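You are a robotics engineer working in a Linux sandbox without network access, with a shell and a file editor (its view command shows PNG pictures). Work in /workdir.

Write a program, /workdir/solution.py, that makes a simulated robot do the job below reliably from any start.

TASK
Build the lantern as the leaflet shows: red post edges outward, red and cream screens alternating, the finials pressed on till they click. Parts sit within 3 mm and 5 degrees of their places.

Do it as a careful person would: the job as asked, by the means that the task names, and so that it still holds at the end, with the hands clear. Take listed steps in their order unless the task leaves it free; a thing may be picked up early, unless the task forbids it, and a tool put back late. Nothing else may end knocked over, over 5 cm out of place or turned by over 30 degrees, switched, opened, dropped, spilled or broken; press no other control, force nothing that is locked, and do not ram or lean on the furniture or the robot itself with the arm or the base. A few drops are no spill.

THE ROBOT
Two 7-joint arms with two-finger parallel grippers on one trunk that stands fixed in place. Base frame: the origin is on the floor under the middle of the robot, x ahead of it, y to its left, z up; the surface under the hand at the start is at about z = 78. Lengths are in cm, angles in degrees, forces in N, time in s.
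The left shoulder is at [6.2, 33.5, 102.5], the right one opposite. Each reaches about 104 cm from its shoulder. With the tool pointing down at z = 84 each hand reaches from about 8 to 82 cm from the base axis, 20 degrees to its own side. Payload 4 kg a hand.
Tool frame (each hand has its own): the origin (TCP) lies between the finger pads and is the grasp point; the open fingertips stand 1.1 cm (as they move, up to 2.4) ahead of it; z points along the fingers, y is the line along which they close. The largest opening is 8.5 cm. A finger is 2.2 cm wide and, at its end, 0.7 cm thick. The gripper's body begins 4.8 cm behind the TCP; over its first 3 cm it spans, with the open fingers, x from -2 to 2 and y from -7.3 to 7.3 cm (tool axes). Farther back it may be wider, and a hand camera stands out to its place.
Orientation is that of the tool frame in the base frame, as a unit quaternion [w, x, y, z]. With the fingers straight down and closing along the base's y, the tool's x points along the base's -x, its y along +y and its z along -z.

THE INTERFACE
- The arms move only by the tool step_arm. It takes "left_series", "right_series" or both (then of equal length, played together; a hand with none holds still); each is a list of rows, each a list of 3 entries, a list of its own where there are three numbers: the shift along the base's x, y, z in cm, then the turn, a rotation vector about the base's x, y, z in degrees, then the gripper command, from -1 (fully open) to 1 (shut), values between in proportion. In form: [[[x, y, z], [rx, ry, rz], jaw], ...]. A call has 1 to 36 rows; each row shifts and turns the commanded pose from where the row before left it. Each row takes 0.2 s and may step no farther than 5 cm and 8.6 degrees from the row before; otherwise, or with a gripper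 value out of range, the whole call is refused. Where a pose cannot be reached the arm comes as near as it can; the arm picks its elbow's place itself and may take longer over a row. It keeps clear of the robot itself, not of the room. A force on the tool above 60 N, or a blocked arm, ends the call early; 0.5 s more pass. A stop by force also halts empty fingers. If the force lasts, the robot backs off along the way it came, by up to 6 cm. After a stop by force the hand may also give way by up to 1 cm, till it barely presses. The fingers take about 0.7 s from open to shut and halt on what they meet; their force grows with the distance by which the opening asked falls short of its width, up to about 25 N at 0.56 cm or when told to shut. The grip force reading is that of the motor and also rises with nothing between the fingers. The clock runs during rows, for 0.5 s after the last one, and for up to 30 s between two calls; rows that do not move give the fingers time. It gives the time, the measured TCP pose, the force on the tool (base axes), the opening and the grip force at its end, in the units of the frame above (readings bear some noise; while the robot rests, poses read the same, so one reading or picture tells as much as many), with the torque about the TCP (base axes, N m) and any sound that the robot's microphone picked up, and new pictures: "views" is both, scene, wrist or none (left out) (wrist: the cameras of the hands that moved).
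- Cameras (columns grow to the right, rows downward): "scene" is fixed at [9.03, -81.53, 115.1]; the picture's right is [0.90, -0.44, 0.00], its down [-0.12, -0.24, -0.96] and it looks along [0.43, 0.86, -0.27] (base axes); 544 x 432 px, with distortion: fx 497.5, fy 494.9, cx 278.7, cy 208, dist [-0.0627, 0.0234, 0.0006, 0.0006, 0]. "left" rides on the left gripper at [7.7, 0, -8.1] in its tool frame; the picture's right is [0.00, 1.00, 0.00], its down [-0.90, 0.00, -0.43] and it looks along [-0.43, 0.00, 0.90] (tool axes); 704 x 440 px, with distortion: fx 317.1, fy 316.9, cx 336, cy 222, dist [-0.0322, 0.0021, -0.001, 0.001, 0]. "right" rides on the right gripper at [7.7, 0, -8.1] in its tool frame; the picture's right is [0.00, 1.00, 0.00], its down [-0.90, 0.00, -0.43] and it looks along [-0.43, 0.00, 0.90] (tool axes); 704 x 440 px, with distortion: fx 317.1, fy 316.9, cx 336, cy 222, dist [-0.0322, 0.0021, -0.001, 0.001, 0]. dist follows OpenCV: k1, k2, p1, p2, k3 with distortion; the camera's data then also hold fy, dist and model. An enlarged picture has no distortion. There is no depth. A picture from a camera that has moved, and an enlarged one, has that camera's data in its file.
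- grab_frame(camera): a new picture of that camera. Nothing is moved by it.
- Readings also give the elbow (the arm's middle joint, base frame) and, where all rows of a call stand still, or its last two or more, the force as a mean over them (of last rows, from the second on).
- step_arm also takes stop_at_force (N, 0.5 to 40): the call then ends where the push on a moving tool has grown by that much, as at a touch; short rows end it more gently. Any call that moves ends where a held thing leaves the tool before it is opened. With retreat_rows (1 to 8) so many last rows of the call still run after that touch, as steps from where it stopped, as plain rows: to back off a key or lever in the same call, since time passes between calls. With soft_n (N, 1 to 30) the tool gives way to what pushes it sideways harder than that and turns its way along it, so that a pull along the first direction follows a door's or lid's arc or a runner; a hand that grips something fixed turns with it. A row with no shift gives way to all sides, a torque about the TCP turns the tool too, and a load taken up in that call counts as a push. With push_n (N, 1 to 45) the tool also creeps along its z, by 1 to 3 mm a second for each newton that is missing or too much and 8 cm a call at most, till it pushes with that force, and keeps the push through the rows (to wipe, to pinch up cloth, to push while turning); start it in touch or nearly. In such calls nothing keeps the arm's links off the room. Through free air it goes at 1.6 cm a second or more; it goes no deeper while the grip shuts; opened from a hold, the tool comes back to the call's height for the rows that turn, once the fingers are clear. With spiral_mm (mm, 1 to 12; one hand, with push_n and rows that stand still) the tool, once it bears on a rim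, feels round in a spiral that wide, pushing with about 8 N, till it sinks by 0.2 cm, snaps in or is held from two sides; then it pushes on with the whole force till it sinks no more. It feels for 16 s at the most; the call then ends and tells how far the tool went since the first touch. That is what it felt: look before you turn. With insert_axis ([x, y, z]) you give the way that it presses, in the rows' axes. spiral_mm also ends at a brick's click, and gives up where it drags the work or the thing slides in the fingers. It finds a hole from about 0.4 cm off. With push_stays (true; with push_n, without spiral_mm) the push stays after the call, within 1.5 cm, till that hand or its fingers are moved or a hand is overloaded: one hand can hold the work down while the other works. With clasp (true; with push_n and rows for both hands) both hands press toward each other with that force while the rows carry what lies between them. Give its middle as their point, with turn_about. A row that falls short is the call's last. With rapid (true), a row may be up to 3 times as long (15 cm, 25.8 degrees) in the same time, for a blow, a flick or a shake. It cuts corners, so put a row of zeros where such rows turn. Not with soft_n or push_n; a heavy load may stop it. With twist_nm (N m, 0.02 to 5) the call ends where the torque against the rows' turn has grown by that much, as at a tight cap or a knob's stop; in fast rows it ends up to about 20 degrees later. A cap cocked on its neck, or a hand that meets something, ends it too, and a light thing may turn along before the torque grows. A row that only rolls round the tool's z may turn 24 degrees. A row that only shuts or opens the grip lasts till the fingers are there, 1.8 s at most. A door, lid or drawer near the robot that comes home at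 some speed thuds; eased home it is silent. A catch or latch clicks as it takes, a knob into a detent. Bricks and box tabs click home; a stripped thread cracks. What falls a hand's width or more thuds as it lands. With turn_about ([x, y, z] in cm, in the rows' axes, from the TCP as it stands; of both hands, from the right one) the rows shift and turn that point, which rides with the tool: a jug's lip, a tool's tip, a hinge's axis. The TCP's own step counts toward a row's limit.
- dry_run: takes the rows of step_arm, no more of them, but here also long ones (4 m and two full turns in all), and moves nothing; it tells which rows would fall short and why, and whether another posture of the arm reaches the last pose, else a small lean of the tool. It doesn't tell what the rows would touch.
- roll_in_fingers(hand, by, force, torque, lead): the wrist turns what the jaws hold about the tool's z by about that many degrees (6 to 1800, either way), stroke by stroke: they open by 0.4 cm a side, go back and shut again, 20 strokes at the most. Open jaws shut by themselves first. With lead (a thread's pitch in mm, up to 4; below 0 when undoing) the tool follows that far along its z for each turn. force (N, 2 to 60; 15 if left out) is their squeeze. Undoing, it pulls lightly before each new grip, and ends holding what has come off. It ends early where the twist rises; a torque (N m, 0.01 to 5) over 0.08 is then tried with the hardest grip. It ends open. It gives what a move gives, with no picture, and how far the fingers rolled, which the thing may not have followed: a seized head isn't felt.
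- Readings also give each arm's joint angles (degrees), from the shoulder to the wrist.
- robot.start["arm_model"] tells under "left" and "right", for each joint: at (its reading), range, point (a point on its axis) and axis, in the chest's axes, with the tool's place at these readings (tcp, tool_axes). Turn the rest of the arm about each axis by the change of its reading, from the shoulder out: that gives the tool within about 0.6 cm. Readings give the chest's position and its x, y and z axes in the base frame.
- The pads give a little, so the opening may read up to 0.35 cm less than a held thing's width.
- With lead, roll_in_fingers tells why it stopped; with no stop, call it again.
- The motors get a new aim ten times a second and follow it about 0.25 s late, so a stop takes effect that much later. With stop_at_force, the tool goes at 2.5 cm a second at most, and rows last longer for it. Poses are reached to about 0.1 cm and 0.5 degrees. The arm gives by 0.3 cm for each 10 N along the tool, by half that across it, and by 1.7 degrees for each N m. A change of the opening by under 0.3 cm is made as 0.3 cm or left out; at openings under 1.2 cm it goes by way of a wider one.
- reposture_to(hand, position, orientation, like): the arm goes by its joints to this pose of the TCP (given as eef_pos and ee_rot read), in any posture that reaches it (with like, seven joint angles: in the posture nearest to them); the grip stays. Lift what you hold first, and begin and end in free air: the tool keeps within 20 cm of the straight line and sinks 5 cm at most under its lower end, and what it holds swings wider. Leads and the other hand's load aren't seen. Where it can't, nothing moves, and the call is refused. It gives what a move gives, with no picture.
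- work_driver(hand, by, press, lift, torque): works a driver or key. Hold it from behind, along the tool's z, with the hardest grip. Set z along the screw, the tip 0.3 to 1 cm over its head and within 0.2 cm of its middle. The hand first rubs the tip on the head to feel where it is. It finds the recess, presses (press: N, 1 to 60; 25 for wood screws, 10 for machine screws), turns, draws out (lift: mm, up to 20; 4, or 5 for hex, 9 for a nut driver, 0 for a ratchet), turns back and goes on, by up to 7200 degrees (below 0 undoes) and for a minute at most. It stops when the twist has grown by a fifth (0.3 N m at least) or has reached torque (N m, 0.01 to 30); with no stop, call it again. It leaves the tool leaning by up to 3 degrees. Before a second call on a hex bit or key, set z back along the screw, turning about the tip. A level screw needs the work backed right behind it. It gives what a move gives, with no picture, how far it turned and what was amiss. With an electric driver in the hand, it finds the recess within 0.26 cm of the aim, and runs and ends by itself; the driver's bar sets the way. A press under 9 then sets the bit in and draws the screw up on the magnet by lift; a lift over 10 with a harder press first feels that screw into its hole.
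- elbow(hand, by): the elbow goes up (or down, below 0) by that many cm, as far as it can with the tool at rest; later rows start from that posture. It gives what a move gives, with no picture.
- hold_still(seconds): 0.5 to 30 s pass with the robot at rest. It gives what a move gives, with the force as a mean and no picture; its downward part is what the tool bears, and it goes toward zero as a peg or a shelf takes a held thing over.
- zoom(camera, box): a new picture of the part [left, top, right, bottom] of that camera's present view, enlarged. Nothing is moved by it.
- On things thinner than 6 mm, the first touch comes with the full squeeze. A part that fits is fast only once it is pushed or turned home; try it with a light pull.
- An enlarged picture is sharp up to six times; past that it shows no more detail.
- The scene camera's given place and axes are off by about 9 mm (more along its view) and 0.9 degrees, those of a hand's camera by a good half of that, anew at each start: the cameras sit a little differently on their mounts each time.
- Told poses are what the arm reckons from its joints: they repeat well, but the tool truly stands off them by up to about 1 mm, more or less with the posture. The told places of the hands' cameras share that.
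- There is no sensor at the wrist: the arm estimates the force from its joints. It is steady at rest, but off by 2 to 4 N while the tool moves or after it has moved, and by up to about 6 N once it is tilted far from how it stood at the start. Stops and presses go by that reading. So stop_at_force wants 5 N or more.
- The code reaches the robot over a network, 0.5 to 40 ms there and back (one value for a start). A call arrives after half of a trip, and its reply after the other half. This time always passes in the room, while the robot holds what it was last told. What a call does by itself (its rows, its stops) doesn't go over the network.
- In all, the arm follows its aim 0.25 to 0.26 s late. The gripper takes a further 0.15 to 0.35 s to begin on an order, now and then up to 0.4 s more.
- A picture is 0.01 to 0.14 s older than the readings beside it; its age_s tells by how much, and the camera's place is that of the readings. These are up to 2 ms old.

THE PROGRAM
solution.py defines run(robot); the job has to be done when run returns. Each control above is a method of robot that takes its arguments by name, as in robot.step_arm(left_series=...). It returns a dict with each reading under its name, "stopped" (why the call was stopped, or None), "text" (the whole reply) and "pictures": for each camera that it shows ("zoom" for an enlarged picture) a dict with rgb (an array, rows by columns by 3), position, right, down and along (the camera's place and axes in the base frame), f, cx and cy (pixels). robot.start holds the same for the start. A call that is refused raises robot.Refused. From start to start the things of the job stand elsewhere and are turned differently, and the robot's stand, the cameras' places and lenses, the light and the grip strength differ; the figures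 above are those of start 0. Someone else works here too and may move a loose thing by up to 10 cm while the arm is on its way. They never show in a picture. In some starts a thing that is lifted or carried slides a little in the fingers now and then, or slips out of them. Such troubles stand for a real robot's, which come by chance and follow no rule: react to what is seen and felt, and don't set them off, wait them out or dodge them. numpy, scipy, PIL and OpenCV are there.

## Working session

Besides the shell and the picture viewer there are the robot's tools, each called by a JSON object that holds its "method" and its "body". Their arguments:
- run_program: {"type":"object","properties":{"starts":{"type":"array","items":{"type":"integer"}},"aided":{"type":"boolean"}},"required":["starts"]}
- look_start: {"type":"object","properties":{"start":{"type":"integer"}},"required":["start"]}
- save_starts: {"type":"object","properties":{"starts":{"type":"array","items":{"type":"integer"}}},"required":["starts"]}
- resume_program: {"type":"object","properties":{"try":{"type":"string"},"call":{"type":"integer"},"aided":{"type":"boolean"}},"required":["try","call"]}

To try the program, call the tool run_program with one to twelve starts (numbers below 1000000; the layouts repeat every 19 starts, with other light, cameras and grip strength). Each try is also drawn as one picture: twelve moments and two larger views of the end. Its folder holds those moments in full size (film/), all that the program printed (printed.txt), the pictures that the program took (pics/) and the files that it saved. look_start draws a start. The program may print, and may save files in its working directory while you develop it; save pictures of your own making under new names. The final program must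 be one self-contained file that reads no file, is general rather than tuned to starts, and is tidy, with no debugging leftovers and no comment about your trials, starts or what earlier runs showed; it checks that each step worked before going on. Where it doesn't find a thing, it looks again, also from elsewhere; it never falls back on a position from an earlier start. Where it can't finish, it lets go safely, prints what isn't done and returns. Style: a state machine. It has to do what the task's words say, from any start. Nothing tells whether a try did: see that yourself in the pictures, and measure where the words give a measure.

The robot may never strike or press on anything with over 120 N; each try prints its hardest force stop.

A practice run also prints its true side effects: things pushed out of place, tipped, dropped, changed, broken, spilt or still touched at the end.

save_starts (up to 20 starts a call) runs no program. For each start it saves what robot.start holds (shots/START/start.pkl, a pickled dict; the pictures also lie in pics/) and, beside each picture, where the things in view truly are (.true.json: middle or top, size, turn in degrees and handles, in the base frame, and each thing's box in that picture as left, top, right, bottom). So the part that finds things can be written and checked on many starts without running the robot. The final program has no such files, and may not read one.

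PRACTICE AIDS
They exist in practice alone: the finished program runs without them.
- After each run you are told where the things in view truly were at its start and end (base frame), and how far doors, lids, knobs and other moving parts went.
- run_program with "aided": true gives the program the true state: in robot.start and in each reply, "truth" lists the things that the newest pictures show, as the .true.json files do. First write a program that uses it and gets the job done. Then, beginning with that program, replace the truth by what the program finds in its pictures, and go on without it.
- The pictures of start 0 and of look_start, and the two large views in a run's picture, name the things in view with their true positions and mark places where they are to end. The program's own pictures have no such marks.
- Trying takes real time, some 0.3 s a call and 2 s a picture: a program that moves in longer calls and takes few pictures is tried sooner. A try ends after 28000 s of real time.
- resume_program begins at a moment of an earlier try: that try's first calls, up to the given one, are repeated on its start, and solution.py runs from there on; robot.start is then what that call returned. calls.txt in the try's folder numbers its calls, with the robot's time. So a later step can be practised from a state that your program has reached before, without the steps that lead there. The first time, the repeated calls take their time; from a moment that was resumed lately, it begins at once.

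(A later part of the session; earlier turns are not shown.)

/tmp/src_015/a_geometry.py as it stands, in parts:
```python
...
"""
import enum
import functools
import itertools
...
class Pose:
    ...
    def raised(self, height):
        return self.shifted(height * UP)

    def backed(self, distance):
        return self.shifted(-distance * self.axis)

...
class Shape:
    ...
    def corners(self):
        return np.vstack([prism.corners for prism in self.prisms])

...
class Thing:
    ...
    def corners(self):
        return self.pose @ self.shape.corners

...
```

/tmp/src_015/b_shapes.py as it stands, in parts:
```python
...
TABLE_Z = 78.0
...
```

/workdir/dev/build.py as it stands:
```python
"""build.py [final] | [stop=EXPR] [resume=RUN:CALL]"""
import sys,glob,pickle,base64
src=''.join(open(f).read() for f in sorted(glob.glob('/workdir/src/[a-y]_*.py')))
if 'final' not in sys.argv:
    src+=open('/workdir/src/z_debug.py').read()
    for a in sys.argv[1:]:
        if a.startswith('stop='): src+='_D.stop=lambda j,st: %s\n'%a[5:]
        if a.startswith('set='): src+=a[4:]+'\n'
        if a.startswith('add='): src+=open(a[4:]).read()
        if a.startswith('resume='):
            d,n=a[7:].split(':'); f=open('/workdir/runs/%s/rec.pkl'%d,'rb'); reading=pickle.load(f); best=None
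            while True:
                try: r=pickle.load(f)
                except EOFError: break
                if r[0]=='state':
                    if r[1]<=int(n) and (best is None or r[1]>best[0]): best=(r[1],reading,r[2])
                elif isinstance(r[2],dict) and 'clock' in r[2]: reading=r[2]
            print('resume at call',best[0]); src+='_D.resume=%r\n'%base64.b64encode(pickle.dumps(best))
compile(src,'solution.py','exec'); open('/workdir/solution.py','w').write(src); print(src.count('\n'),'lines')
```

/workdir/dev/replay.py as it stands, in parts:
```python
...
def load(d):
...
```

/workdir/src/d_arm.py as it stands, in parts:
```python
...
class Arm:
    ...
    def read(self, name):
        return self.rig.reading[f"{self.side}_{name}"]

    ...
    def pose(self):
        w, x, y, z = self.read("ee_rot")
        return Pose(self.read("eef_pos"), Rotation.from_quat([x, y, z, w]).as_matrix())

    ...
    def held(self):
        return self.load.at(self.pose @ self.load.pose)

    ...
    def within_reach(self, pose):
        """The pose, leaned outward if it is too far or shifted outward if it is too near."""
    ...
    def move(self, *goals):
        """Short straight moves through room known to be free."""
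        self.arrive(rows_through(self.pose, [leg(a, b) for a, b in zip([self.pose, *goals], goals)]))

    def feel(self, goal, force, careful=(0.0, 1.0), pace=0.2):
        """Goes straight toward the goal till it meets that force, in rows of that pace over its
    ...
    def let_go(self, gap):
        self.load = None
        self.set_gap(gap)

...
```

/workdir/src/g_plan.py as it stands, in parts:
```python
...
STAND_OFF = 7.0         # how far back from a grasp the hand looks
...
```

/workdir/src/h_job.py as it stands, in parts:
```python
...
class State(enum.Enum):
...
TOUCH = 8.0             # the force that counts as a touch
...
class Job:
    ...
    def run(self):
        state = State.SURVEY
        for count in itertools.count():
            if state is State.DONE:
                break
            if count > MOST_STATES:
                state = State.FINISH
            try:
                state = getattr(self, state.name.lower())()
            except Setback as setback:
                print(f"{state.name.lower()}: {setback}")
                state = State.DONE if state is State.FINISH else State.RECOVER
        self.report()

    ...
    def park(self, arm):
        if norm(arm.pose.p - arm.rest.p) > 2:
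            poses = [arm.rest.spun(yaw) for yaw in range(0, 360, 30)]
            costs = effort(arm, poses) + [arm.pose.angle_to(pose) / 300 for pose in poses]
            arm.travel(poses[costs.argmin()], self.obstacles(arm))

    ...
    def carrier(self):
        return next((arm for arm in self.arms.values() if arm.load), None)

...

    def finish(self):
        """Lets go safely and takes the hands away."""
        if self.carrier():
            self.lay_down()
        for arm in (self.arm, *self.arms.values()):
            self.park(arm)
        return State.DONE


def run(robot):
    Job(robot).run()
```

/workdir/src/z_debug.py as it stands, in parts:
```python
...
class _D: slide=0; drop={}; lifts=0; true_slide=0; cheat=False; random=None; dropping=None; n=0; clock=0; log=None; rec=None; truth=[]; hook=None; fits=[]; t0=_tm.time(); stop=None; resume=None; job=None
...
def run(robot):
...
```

```bash
cd /workdir; cat src/e_parts.py src/f_bench.py
```

```text
# ------------------------------------------------------------ how each kind of part is handled

class Grasp:
    """A way to take a part: the tool's pose in the part's frame, and the openings."""

    def __init__(self, tip, fingers, closing, width, spare, cost=0.0):
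        self.tool = Pose(tip - fingertip(width) * fingers,
                         np.column_stack([np.cross(closing, fingers), closing, fingers]))
        self.width, self.gap, self.cost = width, min(width + spare, OPEN), cost
        self.direct = True          # fit for setting the part in, not just for moving it
        self.sag = 0.0              # how far the part could slide toward its foot and still be held


X, Y, Z = np.eye(3)


def both_ways(tip, fingers, closing, *rest, direct=True, sag=0.0):
    """A grasp, and the same with the camera on the other side.  To set a part in, the camera
    must not be on the side of its foot."""
    grasps = [Grasp(tip, fingers, sign * closing, *rest) for sign in (1, -1)]
    for grasp in grasps:
        grasp.direct, grasp.sag = direct and grasp.tool.R[2, 0] > -0.3, sag
    return grasps


def tipped(fingers, toward, angle):
    return math.cos(math.radians(angle)) * fingers + math.sin(math.radians(angle)) * toward


def pad_dip(angle):
    """How far a pad's corner lies under the middle of its tip when the fingers are tipped."""
    return 1.1 * abs(math.sin(math.radians(angle)))


class Kind:
    """A kind of part.  Heights are those of the part over its seat."""

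    name, shape, hand = "", None, "left"
    entry = hover = 0.0     # where it begins to go in; where it waits and is looked at
    sag = 0.0               # how far it could slide down and still be held from above
    approach = 0.9          # from how far over the entry it may meet something
    release = -0.4          # how far down the hand heads with it
    home = 0.75             # under this height it is in
    stand_back = 0.0        # how far beside its seat it is looked at, for a plain background
    lift = 3.0              # what frees it from where it lay
    gate = 4.0              # how far back from a grasp the fingers are clear of it
    height = 0.0
    symmetry = 360          # the least turn about z that changes nothing
    close_up = 6.0          # the size of a close look at it
    least_agreement = 0.5

    def fit_loose(self, part, views, others, scale=1.0):
        """A loose part's pose, from a guess that is good to some millimetres."""
        raise NotImplementedError

    def grasps(self, part):
        raise NotImplementedError

    def focus(self, part):
        """What to enlarge before taking it, and how large."""
        return part.middle, self.close_up

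    def nearest_turn(self, seated, held):
        """Of the like poses in a seat, the one nearest to how the part is held."""
        return min((seated.spun(yaw) for yaw in range(0, 360, self.symmetry)), key=held.angle_to)


class RoundKind(Kind):
    """A part that is round about its axis and may stand or lie."""

    symmetry = 15
    radius = waist = 0.0    # waist: the middle of its thick part along the axis
    rock = 0.0              # how far its top may be propped up as it lies

    def resting(self, centre, direction=None):
        """Standing, or lying with its top toward that heading, its waist at the centre."""
        pose = Pose(centre) if direction is None else Pose.lying(centre, direction)
        return Thing(self.shape, pose @ Pose([0, 0, -self.waist]))

    def nearest_turn(self, seated, held):
        return Pose(seated.p, swing(held.axis, UP) @ held.R)

    def fitter(self, part, views, others, scale=1.0):
        side = 0.28 * self.radius * scale
        lying = (0.04 * self.rock, side, side, 8 * scale, self.rock, 0)
        slack = lying if part.lying else (side, side, 0.05, 1, 1, 0)
        return Fit(part, views, slack, others, part.pose @ Pose([0, 0, self.waist]))

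    def fit_loose(self, part, views, others, scale=1.0):
        return best_fit([self.fitter(part, views, others, scale)])

    def from_above(self, height, width, spare):
        """Grasps on a standing part, the fingers' lowest corner at that height."""
        grasps = []
        for yaw, tilt in itertools.product(range(0, 360, 30), (0, 25, -25)):
            fingers = tipped(-Z, heading(yaw), tilt)
            tip = (height + pad_dip(tilt)) * Z + heading(yaw) * (0.45 * self.radius * np.sign(tilt))
            grasps.append(Grasp(tip, fingers, heading(yaw + 90), width, spare, abs(tilt) / 25))
            grasps[-1].sag = self.sag
        return grasps


class Candle(RoundKind):
    name, shape = "candle", CANDLE
    entry, hover, sag, gate, height, close_up = WELL_DEPTH, 5.5, 3.1, 6.0, CANDLE_HEIGHT, 13.0
    least_match = 1.55
    radius, waist, rock = CANDLE_RADIUS, CANDLE_BODY / 2, 7.0

    def grasps(self, part):
        if not part.lying:
            return self.from_above(2.6, 3.95, 1.8)
        grasps = []
        for tilt in (30, 40, 20, 10, 0, -15, -30):
            tip = vec(-1.5 + pad_dip(tilt), 0, 3.2 if tilt >= 20 else 2.8)
            grasps += both_ways(tip, tipped(-X, -Z, tilt), Y, 3.95, 1.5, abs(tilt - 35) / 25, direct=tilt >= 20)
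        return grasps

    def likeness(self, light, red, yellow):
        return ramp(yellow, -0.09, -0.2) * ramp(light, -0.55, -0.25) * ramp(red, 0.25, 0.1)


class Finial(RoundKind):
    name, shape = "finial", FINIAL
    entry, hover, release, home, gate, height = PIN - RING_THICK, 2.6, 0.4, 0.6, 2.8, FINIAL_HEIGHT
    radius, waist, rock = FINIAL_RADIUS, 1.0, 1.0
    least_agreement, least_match = 0.42, 1.2

    def grasps(self, part):
        if not part.lying:
            return self.from_above(0.3, 1.78, 1.0)
        grasps = []
        for tilt in (30, 40, 20, 0, -20, -35):
            low = -FINIAL_RADIUS + 0.15 + pad_dip(tilt)
            for along in ((0.8, 1.1) if tilt >= 20 else (0.75, 0.2, 1.4)):
                grasps += both_ways(vec(low, 0, along), tipped(-X, -Z, tilt), Y, 1.78, 0.9,
                                    abs(tilt - 30) / 25 + abs(along - 0.8), direct=tilt >= 20)
        for tilt, aside in itertools.product((0, 20, -20, 35, -35), (0, 0.5, -0.5)):
            tip = vec(-FINIAL_RADIUS + 0.15 + pad_dip(tilt), aside + tilt / 100, FINIAL_HEIGHT / 2)
            grasps += both_ways(tip, tipped(-X, Y, tilt), Z, 2.45, 0.9, 2 + abs(tilt) / 40 + abs(aside), direct=False)
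        return grasps

    def likeness(self, light, red, yellow):
        return ramp(yellow, 0.1, 0.3) * ramp(red, 0.45, 0.3) * ramp(light, -1.9, -1.4)


class Post(Kind):
    name, shape = "post", POST
    entry, hover, sag, lift, gate, height = TENON, 5.8, 3.6, 2.6, 6.0, POST_BODY + PIN

    def fit_loose(self, part, views, others, scale=1.0):
        """Fits it both ways round, as its tenon allows; the red edge decides."""
        fits = []
        for yaw in (0, 180):
            guess = part.at(part.pose.spun(yaw))
            found, score = fit(guess, views, (0.15 * scale, 0.15 * scale, 0.03, 0.3, 0.3, 2), others)
            fits.append((score + 0.5 * self.red_edge(found, views, others), score, found))
        _, score, found = max(fits, key=lambda each: each[0])
        return found, score

    @staticmethod
    def red_edge(part, views, others):
        """The share of the red edge's place that looks red."""
        line = part.pose @ np.linspace([0.7, 0, 1], [0.7, 0, POST_BODY - 0.5], 30)
        shares = []
        for view in views:
            colours = view.colours(line + 0.12 * unit(view.eye - line), [*others, part])
            shares += list(colours[:, 0] > 2 * colours[:, 1] + 15)
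        return np.mean(shares) if len(shares) > 8 else 0.3

    def focus(self, part):
        return part.pose @ [0, 0, POST_BODY - 0.5], 7.0

    def grasps(self, part):
        return both_ways(vec(-0.13, 0, POST_BODY - self.sag), -Z, X, 1.73, 1.6, sag=self.sag)


class Screen(Kind):
    name, shape, hand = "screen", SCREEN, "right"
    entry, hover, height, symmetry, close_up = POST_BODY, POST_BODY + PIN + 4.0, SCREEN_HEIGHT, 180, 12.0
    sag, approach, home, stand_back = 3.4, PIN + 0.9, 1.0, 1.2

    def fit_loose(self, part, views, others, scale=1.0):
        return fit(part, views, (0.08 * scale, 0.25 * scale, 0.03, 0.15, 1.0 * scale, 0.7), others)

    def focus(self, part):
        return part.pose @ [0, 0, SCREEN_HEIGHT], 10.0

    def grasps(self, part):
        return both_ways(vec(0, 0, SCREEN_HEIGHT - self.sag), -Z, X, 0.39, 2.0, sag=self.sag)

    @staticmethod
    def colour(part, views, others):
        """"red" or "cream", or None where too little of its panel shows."""
        grid = itertools.product((-0.25, 0.25), np.linspace(-2.5, 2.5, 9), np.linspace(3, 10.6, 12))
        points = part.pose @ list(grid)
        facing = [view for view in views if abs(unit(view.eye - part.middle) @ part.pose.R[:, 0]) > 0.15]
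        colours = np.vstack([np.zeros((0, 3))] + [view.colours(points, [*others, part]) for view in facing])
        if len(colours) < 20:
            return None
        red = np.mean(colours[:, 0] > 1.7 * colours[:, 1])
        return "red" if red > 0.55 else "cream" if red < 0.4 else None


class Ring(Kind):
    name, shape, hand = "ring", RING, "right"
    entry, hover, gate, height, symmetry, close_up = PIN, 3.2, 2.5, RING_THICK, 60, None

    def fit_loose(self, part, views, others, scale=1.0):
        return fit(part, views, (0.25 * scale, 0.25 * scale, 0.05, 0.2, 0.2, 1.5 * scale), others)

    def grasps(self, part):
        grasps = []
        for yaw, (depth, cost) in itertools.product(range(30, 360, 60), ((-0.6, 0), (0.15, 2))):
            grasps += both_ways(6.8 * heading(yaw) + depth * Z, -Z, heading(yaw), 3.33, 2.0, cost)
        return grasps


CANDLES, POSTS, SCREENS, RINGS, FINIALS = Candle(), Post(), Screen(), Ring(), Finial()
KIND_OF = {kind.shape: kind for kind in (CANDLES, POSTS, SCREENS, RINGS, FINIALS)}


class Seat:
    """Where a part belongs, in the base's frame."""

    def __init__(self, kind, radius, yaw, height, colour=None):
        self.kind, self.colour = kind, colour
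        self.pose = Pose.flat(radius * heading(yaw) + height * UP, yaw)
        self.filled = self.pressed = False
        self.failures = self.misses = self.relays = 0
        self.awkward = []           # poses of the hand from which the part would not go in

    @property
    def name(self):
        return f"{self.colour} {self.kind.name}" if self.colour else self.kind.name


def leaflet():
    """The leaflet's steps, each a list of seats."""
    return [[Seat(CANDLES, 0, 0, -WELL_DEPTH)],
            [Seat(POSTS, SOCKET_RADIUS, yaw, 0) for yaw in range(0, 360, 60)],
            [Seat(SCREENS, BAY_RADIUS, yaw, 0, "red") for yaw in range(30, 360, 120)],
            [Seat(SCREENS, BAY_RADIUS, yaw, 0, "cream") for yaw in range(90, 360, 120)],
            [Seat(RINGS, 0, 0, POST_BODY)],
            [Seat(FINIALS, SOCKET_RADIUS, yaw, POST_BODY + RING_THICK) for yaw in range(0, 360, 60)]]


# ------------------------------------------------------------------ what stands on the table

SOCKETS = [placed(rectangle(-0.55, 0.55, -0.45, 0.45), 60 * k, (SOCKET_RADIUS, 0))[::-1] for k in range(6)]
BASE_LOOPS = [polygon(9.7), polygon(2.12, 12)[::-1], *SOCKETS]
RING_LOOPS = [polygon(9.8), polygon(5.73, 6, 30)[::-1], *SOCKETS]
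BARE_WOOD = {"left": ((-18, -7), (-12, -7), (-15, 1), (-15, 7)), "right": ((-6, -8.5), (-6, 8.5), (8, -8.5), (8, 8.5))}
WORK_AREA = (10, -62), (92, 58)


def ramp(value, zero, one):
    return np.clip((value - zero) / (one - zero), 0, 1)


def tint(rgb, wood):
    """How much lighter, redder and yellower than the trays' wood."""
    ratio = np.log((rgb + 6) / (wood + 6))
    return ratio[..., 1], ratio[..., 0] - ratio[..., 1], ratio[..., 1] - ratio[..., 2]


def patch(centre, radius, height):
    return np.array([[centre[0] + x, centre[1] + y, height]
                     for x, y in itertools.product(np.linspace(-radius, radius, 7), repeat=2)])


def find_flat(shape, loops, height, rise, yaws, views, others=()):
    """A thing whose outline lies at that height, rise over its origin; None if not seen."""
    matches = [Plan(view, height, *WORK_AREA, 0.33, others).match(loops, yaws) for view in views]
    fits = [Fit(Thing(shape, pose.raised(-rise)), views, (0.5, 0.5, 0.3, 0.4, 0.4, 2), others)
            for pose, score in matches if score > 0.25]
    thing, score = best_fit(fits) if fits else (None, 0)
    return thing.at(Pose.flat([*thing.pose.p[:2], height - rise], thing.pose.yaw)) if score > 0.6 else None


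class Bench:
    """The trays, the lantern so far and the loose parts, as last seen."""

    def __init__(self):
        self.trays = {}
        self.base = None
        self.loose = []
        self.steps = leaflet()
        self.fences = []

    @property
    def seats(self):
        return [seat for step in self.steps for seat in step]

    def seated(self, seat):
        return Thing(seat.kind.shape, self.base.pose @ seat.pose, seat.colour)

    def lantern(self):
        return [self.base] + [self.seated(seat) for seat in self.seats if seat.filled] if self.base else []

    def finished(self, place):
        """The trays and the whole lantern, its base at that pose."""
        parts = [Thing(seat.kind.shape, place @ seat.pose) for seat in self.seats if seat.kind is not CANDLES]
        return [*self.trays.values(), Thing(BASE, place), *parts]

    def top(self):
        """How high the lantern stands over its base."""
        return max([0] + [seat.pose.p[2] + seat.kind.height for seat in self.seats if seat.filled])

    def things(self):
        return [*self.trays.values(), *self.lantern(), *self.loose]

    def parts(self, kind, colour=None):
        return [part for part in self.loose if part.shape is kind.shape and part.colour == colour]

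    def lacks(self, kind):
        """How many parts of that kind are still needed and not known."""
        needed = sum(seat.kind is kind and not seat.filled for seat in self.seats)
        return needed - sum(part.shape is kind.shape for part in self.loose)

    def floor_at(self, point):
        """The height of the table, tray or base under the point."""
        heights = [TABLE_Z]
        for thing in [*self.trays.values(), *self.lantern()[:1]]:
            local = thing.pose.inv() @ point
            heights += [thing.pose.p[2] + prism.high for prism in thing.shape.prisms
                        if np.ptp(prism.plan, axis=0).min() > 3 and prism.distance(np.r_[local[:2], prism.low + 0.1]) < 0]
        return max(heights)

    def fence_in(self):
        """Keeps the hands high beside the trays and behind the base, where other things stand."""
        left, right = self.trays["left"].pose, self.trays["right"].pose
        self.fences = [Thing(Shape().solid(rectangle(-25, 40, 21, 60), 0, 11), left),
                       Thing(Shape().solid(rectangle(-20, 40, -60, -13), 0, 8), right)]
        behind = max(self.base.pose.p[0] + 13, (left @ [7.5, -11, 0])[0])
        sides = (right @ [24, 15, 0])[1], (left @ [6.5, -5, 0])[1]
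        stand = Shape()
        for distance, height in ((0, 6), (4, 13), (9, 26)):
            stand.solid(rectangle(behind + distance, behind + 35, *sides), 0, height)
        self.fences.append(Thing(stand, Pose([0, 0, TABLE_Z])))

    def rack(self, kind):
        """The parts of that kind, where their tray would hold them."""
        if kind is POSTS:
            tray, places = "left", [Pose.flat([x, y, RACK_TOP], -90) for x, y in RACK_PLACES]
        else:
            tray, places = "right", [Pose([x, y, BOARD]) for x, y in SLOT_PLACES]
        return [Thing(kind.shape, self.trays[tray].pose @ place) for place in places]

    def is_new(self, part):
        return all(other.shape is not part.shape or norm(other.middle - part.middle) > 1.5
                   for other in self.things())

    def calibrate(self, arm, kind, views):
        """Measures the arm's camera on its tray or the ring, then notes what the tray holds."""
        racked = self.parts(kind)
        if len(views) < 3:
            raise Setback(f"the {arm.side} camera can't be brought round its tray")
        ring = kind is SCREENS and find_flat(RING, RING_LOOPS, TABLE_Z + RING_REST + RING_THICK, RING_THICK,
                                             range(0, 60, 3), views, racked)
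        for _ in range(2):
            target, arm.mount = measure_mount(ring or self.trays[arm.side], views, racked, arm.mount)
            if ring:
                ring = target
                self.loose = [ring] + racked
            self.spot_tray(arm.side, views)
        tray = self.trays[arm.side]
        bare = tray.pose @ np.vstack([patch(place, 2, BOARD) for place in BARE_WOOD[arm.side]])
        arm.wood = np.median(np.vstack([view.colours(bare, self.loose) for view in views]), axis=0)
        self.loose = [part for part in self.loose if part not in racked]
        self.spot_racked(kind, views)

    def spot_tray(self, side, views):
        shape, board = (POST_TRAY, POST_BOARD) if side == "left" else (SCREEN_TRAY, SCREEN_BOARD)
        tray = find_flat(shape, [board], TABLE_Z + BOARD, BOARD, range(-40, 41, 2), views, self.loose)
        if tray:
            self.trays[side] = tray
        return tray is not None

    def spot(self, kind, arm):
        """Notes the loose parts of that kind in the arm's newest picture."""
        if isinstance(kind, RoundKind):
            self.spot_round(kind, arm)
        elif kind is RINGS:
            self.spot_ring(arm.latest)
        else:
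            self.spot_tray(kind.hand, [arm.latest])
            self.spot_racked(kind, [arm.latest])

    def spot_racked(self, kind, views):
        """Notes the posts or screens that stand in their tray."""
        places = [part for part in self.rack(kind) if self.is_new(part)]
        for place in places:
            others = self.things() + [other for other in places if other is not place]
            others = [other for other in others if norm(other.pose.p - place.pose.p) > 1]
            part, score = kind.fit_loose(place, views, others)
            if kind is SCREENS:
                part.colour = kind.colour(part, views, others)
            if score > kind.least_agreement and (part.colour or kind is POSTS):
                self.loose.append(part)

    def spot_ring(self, view):
        others = [thing for thing in self.things() if thing.shape is not SCREEN_TRAY]
        finds = []
        for rest in (RING_REST, BOARD, 0):
            ring = find_flat(RING, RING_LOOPS, TABLE_Z + rest + RING_THICK, RING_THICK, range(0, 60, 3), [view], others)
            if ring:
                finds.append(RINGS.fit_loose(ring, [view], others))
        if finds:
            self.loose.append(max(finds, key=lambda each: each[1])[0])

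    def likeness(self, kind, view, wood, middle, span, fineness):
        """A plan round the middle, and how much each cell of it looks like that kind of part."""
        low, high = np.maximum(middle[:2] - span, WORK_AREA[0]), np.minimum(middle[:2] + span, WORK_AREA[1])
        others = [thing for thing in self.things() if thing.shape not in (POST_TRAY, SCREEN_TRAY)]
        plan = Plan(view, TABLE_Z + BOARD / 2 + kind.radius, low, high, kind.radius / fineness, others)
        if self.base:
            plan.valid &= ~plan.behind(self.base.at(self.base.pose.raised(-0.01)))
        likeness = np.float32(kind.likeness(*tint(plan.rgb, wood)) * plan.valid)
        disc = cv2.getStructuringElement(cv2.MORPH_ELLIPSE, (int(0.7 * fineness) | 1,) * 2)
        return plan, cv2.morphologyEx(likeness, cv2.MORPH_CLOSE, disc)

    def spot_round(self, kind, arm):
        """Notes the candle or the finials in the arm's newest picture: blobs of the right
        colour and size, each then tried in an enlarged picture, standing and lying."""
        view = arm.latest
        plan, likeness = self.likeness(kind, view, arm.wood, view.eye, 30, 6)
        blobs = cv2.GaussianBlur(likeness, (0, 0), 3.5) - cv2.GaussianBlur(likeness, (0, 0), 11)
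        peaks = np.argwhere((blobs == ndimage.maximum_filter(blobs, 9)) & (blobs > 0.2))
        for peak in sorted(peaks, key=lambda at: -blobs[tuple(at)])[:len(self.parts(kind)) + self.lacks(kind) + 3]:
            point = plan.point(*peak)
            known = any(thing.hides(point[None], view.eye, 0.1)[0] for thing in self.parts(kind) + self.fences)
            if self.lacks(kind) > 0 and not known:
                part = self.identify(kind, arm.zoom(point, kind.close_up), arm.wood, point)
                if part and self.is_new(part):
                    self.loose.append(part)

    def identify(self, kind, view, wood, point):
        """The round part that shows on the sight line through the point, or None."""
        plan, likeness = self.likeness(kind, view, wood, point, 4 * kind.radius, 12)
        others, guesses, finds = self.things(), [], []
        floors = (TABLE_Z, TABLE_Z + BOARD, TABLE_Z + RACK_TOP, TABLE_Z + BASE_HEIGHT)
        for floor, direction in itertools.product(floors, (None, *range(0, 360, 15))):
            centre = at_height(view.eye, point, floor + (kind.waist if direction is None else kind.radius))
            if any(abs(self.floor_at(centre + kind.radius * heading(yaw)) - floor) < 0.06 for yaw in range(0, 360, 60)):
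                part, overlap = plan.overlap(kind.resting(centre, direction), likeness, 10)
                centre = part.pose @ [0, 0, kind.waist]
                free = all(other.distance(centre) > 0.6 * kind.radius for other in others if other.shape is POST)
                if free and abs(self.floor_at(centre) - floor) < 0.06:
                    guesses.append((overlap, part))
        while guesses and len(finds) < 4:
            guess = max(guesses, key=lambda each: (not each[1].lying, each[0]))[1]
            guesses = [each for each in guesses if angle_between(each[1].pose.axis, guess.pose.axis) > 40]
            finds.append(self.match_round(kind, guess, view, plan, likeness))
        match, part = max(finds, key=lambda each: each[0], default=(0, None))
        return part if match > kind.least_match else None

    def match_round(self, kind, guess, view, plan, likeness):
        """Fits a round part; gives how well its edges, its colour and its flame bear it out."""
        others = self.things()
        part, score = kind.fit_loose(guess, [view], others, 0.8)
        flame = agreement(Thing(FLAME, part.pose), [view], [*others, part]) if kind is CANDLES else 0
        return score + plan.overlap(part, likeness, 1)[1] + flame / 2, part

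    def confirm(self, part, views, wood):
        """Sees whether a loose part is still there; gives it as it now shows, or forgets it."""
        kind = KIND_OF[part.shape]
        self.loose.remove(part)
        if isinstance(kind, RoundKind):
            plan, likeness = self.likeness(kind, views[-1], wood, part.middle, 4 * kind.radius, 12)
            match, part = self.match_round(kind, part, views[-1], plan, likeness)
            there = match > kind.least_match - 0.1
        else:
            part, score = kind.fit_loose(part, views, self.things())
            there = score > kind.least_agreement
        if there:
            self.loose.append(part)
        return part if there else None

    def frame(self):
        """The lantern as one thing.  The screens have play, so they only hide."""
        shape = Shape().add(BASE, Pose())
        for seat in self.seats:
            if seat.filled:
                shape.add(seat.kind.shape, seat.pose, seat.kind in (POSTS, RINGS, FINIALS))
        return Thing(shape, self.base.pose)

    def set_base(self, pose):
        """Notes the base's pose; of its six like turns, the one nearest to the last."""
        last = self.base.pose.yaw if self.base else 0
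        self.base = Thing(BASE, Pose.flat([*pose.p[:2], TABLE_Z + BASE_HEIGHT], last + wrap(pose.yaw - last, 60)))

    def refit_base(self, views, others=(), least=0.5):
        """Fits the lantern as it stands; tells whether it was about where it was thought to be."""
        frame, others = self.frame(), [*others, *self.loose]
        found, score = fit(frame, views, (0.15, 0.15, 0.04, 0.05, 0.05, 0.8), others)
        if score < 0.62:
            fits = [Fit(frame.at(frame.pose.spun(yaw)), views, (0.5, 0.5, 0.04, 0.05, 0.05, 1.5), others)
                    for yaw in (0, -3, 3)]
            moved, better = best_fit(fits, 2)
            found, score = (moved, better) if better > score + 0.03 else (found, score)
        if score > least:
            self.set_base(found.pose)
        return score > least

    def spot_base(self, view, others=()):
        """Finds the base afresh, with whatever stands on it."""
        others, trays = [*others, *self.loose], list(self.trays.values())
        if self.base:
            fits = [Fit(each, [view], (0.4, 0.4, 0.04, 0.05, 0.05, 1.8), others) for each in sweep(self.frame(), view, trays)]
            found, score = best_fit(fits) if fits else (None, 0)
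            if score > 0.5:
                self.set_base(found.pose)
                return True
        found = find_flat(BASE, BASE_LOOPS, TABLE_Z + BASE_HEIGHT, 0, range(0, 60, 3), [view], others)
        if found and all(tray.distance(found.pose.p) > 7 for tray in trays):
            self.set_base(found.pose)
            return True
        return False

    def pinned(self, seat, views, others):
        """A finial's seat, centred on the pin as it shows."""
        pose = self.seated(seat).pose
        pin, score = fit(Thing(POST_PIN, pose.raised(-POST_BODY - RING_THICK)), views[-1:],
                         (0.07, 0.07, 0.02, 0, 0, 0), [*others, self.seated(self.steps[4][0])])
        return Pose([*pin.pose.p[:2], pose.p[2]], pose.R) if score > 0.5 else pose

    def is_seated(self, seat, views):
        """Whether the part shows in its seat; one that is hidden is taken on trust."""
        part = self.seated(seat)
        others = [thing for thing in self.things() if thing.shape is not part.shape
                  or norm(thing.pose.p - part.pose.p) > 0.1]
        if not traces_of(part, views, others, 0):
            return seat.filled
        found, score = fit(part, views, (0.1, 0.1, 0.15, 0.5, 0.5, 1), others, Pose(part.middle, part.pose.R))
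        return score > 0.4 and norm(found.middle - part.middle) < 0.35
```

```bash
cd /workdir; cat src/g_plan.py src/z_debug.py; cat dev/drops.py dev/sm.py
```

```text
# ------------------------------------------------------------------------- choosing poses

STAND_OFF = 7.0         # how far back from a grasp the hand looks
BARRED = 100.0          # the cost of what cannot be done
LAY_PLACES = [(x, y) for x in (-18, -14.5, -11) for y in (-8.3, -5.2, 14.5)] + [(-14.5, 1), (-14.5, 6), (-6, 15)]


def effort(arm, *series):
    """For each index, the cost of the hardest of the series' poses."""
    strain = np.max([arm.strain(poses) for poses in series], axis=0)
    return strain ** 2 + BARRED * (strain > 1)


def crowding(gaps, least, ample):
    return 2 * ramp(gaps, ample, least) + BARRED * (gaps < least)


def vantage(arm, point, distance, obstacles, tilts=(-25, -12), yaws=range(0, 360, 20)):
    """An easy pose from which the camera shows the point and what lies round it."""
    poses = [arm.within_reach(arm.facing(point, distance, yaw, tilt)) for yaw in yaws for tilt in tilts]
    costs = effort(arm, poses) + crowding(clearance(arm.balls(), poses, obstacles), 1.0, 3.0)
    around = patch(point, 6, point[2] + 2)
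    costs += [arm.pose.angle_to(pose) / 150 + 2 * (1 - arm.sees(pose, around, [])) for pose in poses]
    return poses[costs.argmin()] if costs.min() < BARRED else None


def lookout(arm, place, obstacles):
    """A pose beside the lantern from which the camera sees it nearly from the side."""
    poses = [arm.facing(place + 11 * UP, distance, -yaw * arm.sign, tilt)
             for distance, yaw, tilt in itertools.product((43, 47, 39), (75, 85, 65, 95, 50), (40, 30))]
    costs = effort(arm, poses) + crowding(clearance(arm.balls(OPEN), poses, obstacles), 1.0, 3.0)
    return poses[np.argmin(costs + np.linspace(0, 0.3, len(poses)))]


def taking_cost(arm, part, grasp, obstacles, least=0.06):
    kind, pick = KIND_OF[part.shape], part.pose @ grasp.tool
    way = [pick] + [arm.within_reach(pick.backed(back)) for back in (1.2, kind.gate, STAND_OFF)]
    cost = grasp.cost + effort(arm, [pick], way[-1:])[0]
    if cost >= BARRED:
        return cost
    closing = np.vstack([hand_balls(grasp.gap), hand_balls(grasp.width)])
    tight = min(clearance(closing, [pick], obstacles)[0], clearance(hand_balls(grasp.gap), way, [*obstacles, part]).min())
    roomy = clearance(hand_balls(grasp.gap), [pose.raised(0.5) for pose in way], obstacles).min()
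    hidden = 1 - arm.sees(way[-1], patch(kind.focus(part)[0], 0.6, kind.focus(part)[0][2]), obstacles)
    return cost + BARRED * (tight < least) + 2 * ramp(roomy, 0.6, 0) + 3 * hidden


def placings(arm, kind, goal, load, gap, obstacles):
    """The tool's poses that put a part held in that way at the goal, and their costs."""
    poses = [goal.spun(yaw) @ load.inv() for yaw in range(0, 360, kind.symmetry)]
    low = [pose.raised(max(kind.release, 0)) for pose in poses]
    gaps = np.minimum(*(clearance(hand_balls(gap), each, obstacles)
                        for each in (low, [pose.backed(kind.gate) for pose in low])))
    return poses, effort(arm, poses, [pose.raised(kind.hover - kind.sag) for pose in poses]) + crowding(gaps, 0.05, 0.5)


def best_take(arm, parts, obstacles, goal=None, detour=6.0):
    """The cost, part and grasp of the easiest take, for setting the part at the goal if one is
    given; detour is the cost of having to lay it down and take it again."""
    options = [(taking_cost(arm, part, grasp, [other for other in obstacles if other is not part]), part, grasp)
               for part in parts for grasp in KIND_OF[part.shape].grasps(part)]
    best = (BARRED, None, None)
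    for cost, part, grasp in sorted(options, key=lambda option: option[0]):
        if cost >= best[0]:
            break
        if goal and grasp.direct:
            others = [other for other in obstacles if other is not part]
            cost += placings(arm, KIND_OF[part.shape], goal, grasp.tool.inv(), grasp.gap, others)[1].min()
        elif goal:
            cost += detour
        if cost < best[0]:
            best = (cost, part, grasp)
    return best


def lay_place(arm, grasp, was, bench, obstacles, later):
    """Where to put the round part in the hand down, so that it is easy to take among the later obstacles."""
    kind, lying, best = KIND_OF[was.shape], was.lying, (BARRED, None)
    for place, direction in itertools.product(LAY_PLACES, range(0, 360, 45)):
        centre = bench.trays["left"].pose @ [*place, 0]
        centre[2] = bench.floor_at(centre) + (kind.radius if lying else kind.waist)
        part = kind.resting(centre, direction if lying else None)
        part = part if lying else part.at(part.pose.spun(direction))
        if norm(part.middle - was.middle) < 2 or clearance(part.balls, [Pose(0.5 * UP)], [*obstacles, *later])[0] < 0.4:
            continue
        cost = taking_cost(arm, part, grasp, obstacles)
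        if cost < best[0]:
            cost += min(taking_cost(arm, part, each, later) for each in kind.grasps(part) if each.direct)
        if cost < best[0]:
            best = (cost, part)
    return best[1]


def base_place(bench, arms):
    """The nearest pose of the base in which both arms reach all of the lantern."""
    def overreach(point):
        return max(norm((point - arms[side].shoulder)[:2]) - most for side, most in (("left", 58.5), ("right", 55.0)))

    base = bench.base
    if overreach(base.pose.p) <= 0:
        return base.pose
    edge = (bench.trays["left"].pose @ [POST_BOARD[0, 0], POST_BOARD[0, 1], 0])[0]
    poses = [base.pose.shifted(vec(x, y, 0)) for x in np.arange(0, -30, -0.5) for y in np.arange(-10, 10.1, 0.5)]
    poses = [pose for pose in poses if overreach(pose.p) < -1.2 and pose.p[0] > edge + 2]
    for pose in sorted(poses, key=lambda pose: norm(pose.p - base.pose.p)):
        rims = np.array([each @ BASE.balls[:, :3] for each in [base.pose, *leg(base.pose, pose)]])
        room = np.min([tray.distance(rims).min(1) for tray in bench.trays.values()], axis=0)
        if room.min() >= min(room[0], 1.0):
            return pose
    return base.pose




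# ---- dev only ----
import pickle as _pk, time as _tm, io as _io, base64 as _b64, traceback as _tb
np.set_printoptions(precision=2, suppress=True, linewidth=200)
class _D: slide=0; drop={}; lifts=0; true_slide=0; cheat=False; random=None; dropping=None; n=0; clock=0; log=None; rec=None; truth=[]; hook=None; fits=[]; t0=_tm.time(); stop=None; resume=None; job=None
def _log(*a):
    if _D.log is None: _D.log=open('log.txt','w')
    _D.log.write(' '.join(str(x) for x in a)+'\n'); _D.log.flush()
_SHAPES={k:v for k,v in list(globals().items()) if isinstance(v,(Shape,Kind))}
_NAME={id(v):k for k,v in _SHAPES.items()}
def _nm(t): return _NAME.get(id(t.shape),'lantern')
def _ps(p): return '%s az%.0f ln%.1f'%(p.p, azimuth(p.axis) if p.lean>45 else p.yaw, p.lean)
class _P(_pk.Pickler):
    def persistent_id(s,o):
        if isinstance(o,(Shape,Kind)) and id(o) in _NAME: return _NAME[id(o)]
        if isinstance(o,Rig): return 'rig'
        if isinstance(o,View): return 'none'
        if isinstance(o,type) and globals().get(o.__name__) is o: return 'c:'+o.__name__
class _U(_pk.Unpickler):
    def persistent_load(s,k): return s.rig if k=='rig' else None if k=='none' else globals()[k[2:]] if k[:2]=='c:' else _SHAPES[k]
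_call=Rig.call
def _rcall(self,name,**a):
    _D.n+=1
    try: r=_call(self,name,**a)
    except Setback as e:
        _log('  #%d'%_D.n,name,'REFUSED',e)
        if _D.rec: _pk.dump((name,a,str(e)),_D.rec); _D.rec.flush()
        raise
    if _D.rec:
        c=dict(r); c['pictures']={k:dict(v,rgb=cv2.imencode('.png',np.uint8(v['rgb']))[1].tobytes()) for k,v in (r.get('pictures') or {}).items()}
        _pk.dump((name,a,c),_D.rec); _D.rec.flush()
    if r.get('truth'): _D.truth=r['truth']
    if 'clock' in r:
        _D.clock=r['clock']; h=a.get('hand') or ('left' if 'left_series' in a else 'right')
        ex=[l for l in r['text'].split('\n') if l and not l.startswith(('left_','right_','chest','clock','truth')) and 'joints allow' not in l]
        _log('  #%d t%.0f'%(_D.n,_D.clock),name[:4],h[0],len(a.get(h+'_series',[])),{k:v for k,v in a.items() if 'series' not in k and k in('stop_at_force','push_n','soft_n','spiral_mm')} or '',r[h+'_eef_pos'],'F',r[h+'_wrist_force'],'o',r[h+'_opening'],str(ex)[:260] if ex else '')
    elif name=='dry_run':
        if 'every row' not in r['text']: _log('  #%d dry'%_D.n,r['text'][:300])
    else: _log('  #%d'%_D.n,name)
    return r
Rig.call=_rcall
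_best=best_fit
def best_fit(fits,keep=3):
    t,s=_best(fits,keep); _D.fits.append(round(s,2))
    if _D.hook: _D.hook(t,s,fits[0].views,fits[0].others)
    return t,s
def _err(t):
    key={'CANDLE':'candle','FINIAL':'finial','POST':'post','SCREEN':'screen','RING':'ring','BASE':'base'}.get(_nm(t))
    T=_D.truth.get('things',[]) if isinstance(_D.truth,dict) else _D.truth
    c=[a for a in T if key and key in a['name']]
    if not c: return ''
    m={'POST':t.pose@[-.13,0,6.25],'FINIAL':t.pose@[0,0,1.235]}.get(_nm(t),t.middle)
    a=min(c,key=lambda a:norm(np.array(a['centre'])-m))
    return 'ERR%s tyaw%s ttilt%s'%(m-a['centre'],a.get('yaw'),a.get('tilt'))
def _wrap(cls,name,show):
    f=getattr(cls,name)
    def g(self,*a,**k):
        _D.fits=[]; r=f(self,*a,**k); _log('     ',name,_D.fits[-8:],show(self,r,a)); return r
    setattr(cls,name,g)
def _th(t): return 'None' if t is None else '%s %s %s'%(_nm(t),_ps(t.pose),_err(t))
_wrap(Bench,'identify',lambda s,r,a:_th(r))
_wrap(Bench,'confirm',lambda s,r,a:_th(r)+(' moved %s'%(r.pose.p-a[0].pose.p) if r else ''))
_wrap(Bench,'refit_base',lambda s,r,a:(r,_th(s.base)))
_wrap(Bench,'spot_base',lambda s,r,a:(r,s.base and _th(s.base)))
_wrap(Bench,'spot_tray',lambda s,r,a:(r,a[0] in s.trays and _th(s.trays[a[0]])))
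_wrap(Bench,'spot_ring',lambda s,r,a:[_th(t) for t in s.parts(RINGS)])
_wrap(Bench,'spot_racked',lambda s,r,a:[(t.colour,round(t.pose.yaw)) for t in s.loose if t.shape is a[0].shape])
_wrap(Bench,'calibrate',lambda s,r,a:('mount',a[0].mount@a[0].lens-a[0].lens,rotvec_of(a[0].mount.R),'wood',a[0].wood))
_wrap(Job,'withdraw',lambda s,r,a:'MISS %d sunk %.2f askew %s'%(s.seat.misses,s.sunk,s.askew))
_wrap(Job,'lower',lambda s,r,a:'h %.2f foot %s'%(r,(s.arm.held.pose.p-s.bench.seated(s.seat).pose.p)[:2]))
_wrap(Bench,'pinned',lambda s,r,a:r.p-s.seated(a[0]).pose.p)
_wrap(Bench,'is_seated',lambda s,r,a:(a[0].name,r))
_wrap(Arm,'see_load',lambda s,r,a:(_th(s.held),'slid',s.load.pose@(_D.job.grasp.tool@[0,0,fingertip(s.width)-1])-[0,0,fingertip(s.width)-1],rotvec_of(s.load.pose.R@_D.job.grasp.tool.R)))
def _state(st):
    name=st.name.lower(); f=getattr(Job,name)
    def g(self):
        if _D.stop and _D.stop(self,st): _D.stop=None; _log('STOP'); return State.DONE
        if _D.clock>2500 and st is not State.FINISH: _log('TIMECAP'); return State.FINISH
        extra=''
        if st is State.TAKE: extra='%s tool %s fingers %s cost %.1f direct %s'%(_th(self.part),(self.part.pose@self.grasp.tool).p,(self.part.pose@self.grasp.tool).axis,self.grasp.cost,self.grasp.direct)
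        _log('== %s #%d t%.0f real%.0f'%(st.name,_D.n,_D.clock,_tm.time()-_D.t0),self.seat and '%s@%.0f'%(self.seat.name,self.seat.pose.yaw) or '',extra)
        if _D.rec and st in (State.NEXT,State.CARRY,State.PRESS,State.RECOVER):
            b=_io.BytesIO(); _P(b).dump((st.name,self.__dict__)); _pk.dump(('state',_D.n,b.getvalue()),_D.rec)
        try: return f(self)
        except Setback as e: _log('!! SETBACK',e); raise
        except Exception: _log(_tb.format_exc()); raise
    setattr(Job,name,g)
for _s in State:
    if _s is not State.DONE: _state(_s)
_set_gap=Arm.set_gap
_take=Job.take
def _inj_take(self):
    if _D.random is None: _D.random=np.random.default_rng(int(abs(self.bench.base.pose.p[0])*1000))
    R=_D.random; g=self.grasp; k=KIND_OF[self.part.shape]; s=R.uniform(.8,g.sag-.4) if g.sag and R.random()<_D.slide else 0
    def gap(arm,w):
        if w==0 and s:
            part=min(self.bench.loose,key=lambda t:norm(t.middle-self.part.middle)); d=s*part.pose.axis
            arm.move(arm.pose.shifted(d)); part.pose=part.pose.shifted(d); _log('     INJECT slide %.2f'%s)
        return _set_gap(arm,w)
    Arm.set_gap=gap
    try: r=_take(self)
    finally: Arm.set_gap=_set_gap
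    if s: self.arm.move(self.arm.pose.raised(s))
    _D.true_slide=s; c=_D.drop.get(k.name)
    if c:
        c[0]-=1
        if c[0]==0: c.pop(0); _D.dropping=R.choice([0,0,0,1,2,3,R.integers(4,16)]); _log('     INJECT drop at row',_D.dropping)
    return r
Job.take=_inj_take
_rows=Arm.rows
def _inj_rows(self,start,poses):
    rows,end=_rows(self,start,poses)
    import sys
    if _D.dropping is not None and self.load and sys._getframe(1).f_code.co_name=='follow' and len(rows)>6:
        k=min(_D.dropping,len(rows)-5); _D.dropping=None
        for row in rows[k:k+3]: row[2]=1-2*(self.width+1.0)/OPEN
    return rows,end
Arm.rows=_inj_rows
_align=Job.align
def _inj_align(self):
    r=_align(self); _log('     TRUE SLIDE %.2f'%_D.true_slide)
    if _D.cheat and _D.true_slide and self.sunk==0: self.sunk=_D.true_slide; r=_align(self)
    return r
Job.align=_inj_align
def _restore(job,blob):
    u=_U(_io.BytesIO(blob)); u.rig=job.rig; name,d=u.load(); job.__dict__.update(d); return State[name]
def run(robot):
    _D.rec=open('rec.pkl','wb'); c=dict(robot.start); c['pictures']={k:{a:b for a,b in v.items() if a!='rgb'} for k,v in (c.get('pictures') or {}).items()}; _pk.dump(c,_D.rec)
    if _D.resume:
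        job=Job.__new__(Job); job.rig=Rig(robot); _D.n,reading,blob=_pk.loads(_b64.b64decode(_D.resume)); _pk.dump(('resume',_D.n,(reading,blob)),_D.rec)
        if 'left_eef_pos' not in job.rig.reading: job.rig.reading=reading
        st=_restore(job,blob); first=Job.survey
        def once(self): Job.survey=first; return st
        Job.survey=once
    else: job=Job(robot)
    _D.job=job; job.run()
def _next(self):
    """drop one part after another and look at it"""
    b=self.bench; R=_D.random=_D.random or np.random.default_rng(int(abs(b.base.pose.p[0])*1000))
    for kind in (POSTS,POSTS,POSTS,SCREENS,SCREENS,SCREENS,RINGS):
        arm=self.use(kind.hand); parts=[p for p in b.loose if p.shape is kind.shape]; R.shuffle(parts)
        self.seat=[s for s in b.seats if s.kind is kind][R.integers(1 if kind is RINGS else 3)]
        for p in parts:
            _,self.part,self.grasp=best_take(arm,[p],[t for t in self.obstacles() if t.shape is not HAND],b.seated(self.seat).pose)
            if self.part: break
        else: continue
        _D.drop={kind.name:[1]}; src=self.part.middle
        try: self.take(); self.carry()
        except Setback as e: _log('got',e)
        if arm.load: _log('NOT DROPPED'); arm.let_go(5); continue
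        if not arm.dropped: continue
        arm.dropped=None; _D.dropping=None
        bb=_io.BytesIO(); _P(bb).dump(('NEXT',self.__dict__)); _pk.dump(('state',_D.n,bb.getvalue()),_D.rec)
        _log('DROPPED',kind.name,_D.n,src)
        point=np.r_[src[:2]+0.15*(b.base.pose.p-src)[:2],TABLE_Z+2]; out=azimuth(point-arm.shoulder)+180
        for off in (-120,0,120):
            try: self.look_at(point,36,tilts=(0,-10,-20),yaws=[out+off-20,out+off,out+off+20])
            except Setback as e: _log('got',e)
        _log('LOOKED',_D.n)
    return State.DONE
Job.next=_next
"""sm.py RUNPREFIX : summary of the logs"""
import sys,glob,re
for d in sorted(glob.glob('/workdir/runs/%s*'%sys.argv[1]),key=lambda d:int(d.split('start')[1])):
    L=open(d+'/log.txt').read().split('\n'); out=[]; st=''; n=0
    for l in L:
        m=re.search(r'#(\d+)',l)
        if m: n=m[1]
        if l.startswith('== '): st=l
        if 'SETBACK' in l: out.append('#%s %s %s: %s'%(n,st.split()[1],' '.join(st.split()[5:7])[:18],l[11:]))
        if 'spiral_mm' in l: out.append('#%s spiral %s %s'%(n,' '.join(st.split()[5:7]),re.search(r'touch: (\[.*?\])',l)[1] if 'touch:' in l else l[-80:]))
        if 'MISS' in l: out.append('#%s %s %s'%(n,' '.join(st.split()[5:7]),l[l.index('MISS'):]))
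        if 'Traceback' in l: out.append('CRASH')
        if 'heard' in l and 'snap' not in l: out.append('#%s %s'%(n,re.search(r"heard[^']*",l)[0]))
        if 'stopped' in l and 'changed by as much' not in l and 'spiral' not in l and 'snap' not in l: out.append('#%s %s'%(n,l[l.index('stopped'):][:110]))
    print(d.split('/')[-1],st); print('\n'.join('    '+o for o in out[:int(sys.argv[2]) if len(sys.argv)>2 else 12]))
```

```bash
cd /workdir; cp -r src /tmp/src_018; python3 - <<'E'
import re
p='src/h_job.py'; s=open(p).read()
old=s[s.index('    def finish(self):'):s.index('def run(robot):')]
new='''    def finish(self):
        """Lets go safely and takes the hands away."""
        for step in (self.lay_down, self.set_down_here):
            with contextlib.suppress(Setback):
                if self.carrier():
                    step()
        for arm in (self.arm, *self.arms.values()):
            with contextlib.suppress(Setback):
                self.park(arm)
        return State.DONE

    def set_down_here(self):
        arm = self.carrier()
        arm.feel(arm.pose.raised(TABLE_Z - arm.held.corners[:, 2].min()), TOUCH)
        arm.let_go(arm.grasp.gap)
        arm.move(arm.within_reach(arm.pose.backed(STAND_OFF)))


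'''
s=s.replace(old,new).replace("state = State.DONE if state is State.FINISH else State.RECOVER","state = State.RECOVER")
open(p,'w').write(s)
p='src/a_geometry.py'; s=open(p).read(); s=s.replace("import enum\n","import contextlib\nimport enum\n"); open(p,'w').write(s)
import pickle
for n in (16,17): print(pickle.load(open('shots/%d/start.pkl'%n,'rb'))['left_eef_pos'])
E
grep -n "_D.slide" src/z_debug.py
```

```text
[45.27, 8.02, 112.11]
[45.21, 8.38, 108.66]
95:    R=_D.random; g=self.grasp; k=KIND_OF[self.part.shape]; s=R.uniform(.8,g.sag-.4) if g.sag and R.random()<_D.slide else 0
```

```bash
cd /workdir; python3 - <<'E'
p='src/z_debug.py'; s=open(p).read()
s=s.replace("def run(robot):\n","def run(robot):\n    if list(robot.start.get('left_eef_pos',[]))[:2] in _D.plain: _D.slide=0\n").replace("class _D: slide=0;","class _D: plain=[]; slide=0;")
open(p,'w').write(s)
E
python3 dev/build.py 'set=_D.slide=0.4;_D.cheat=True;_D.plain=[[45.27,8.02],[45.21,8.38]]'
```

```text
2489 lines
```

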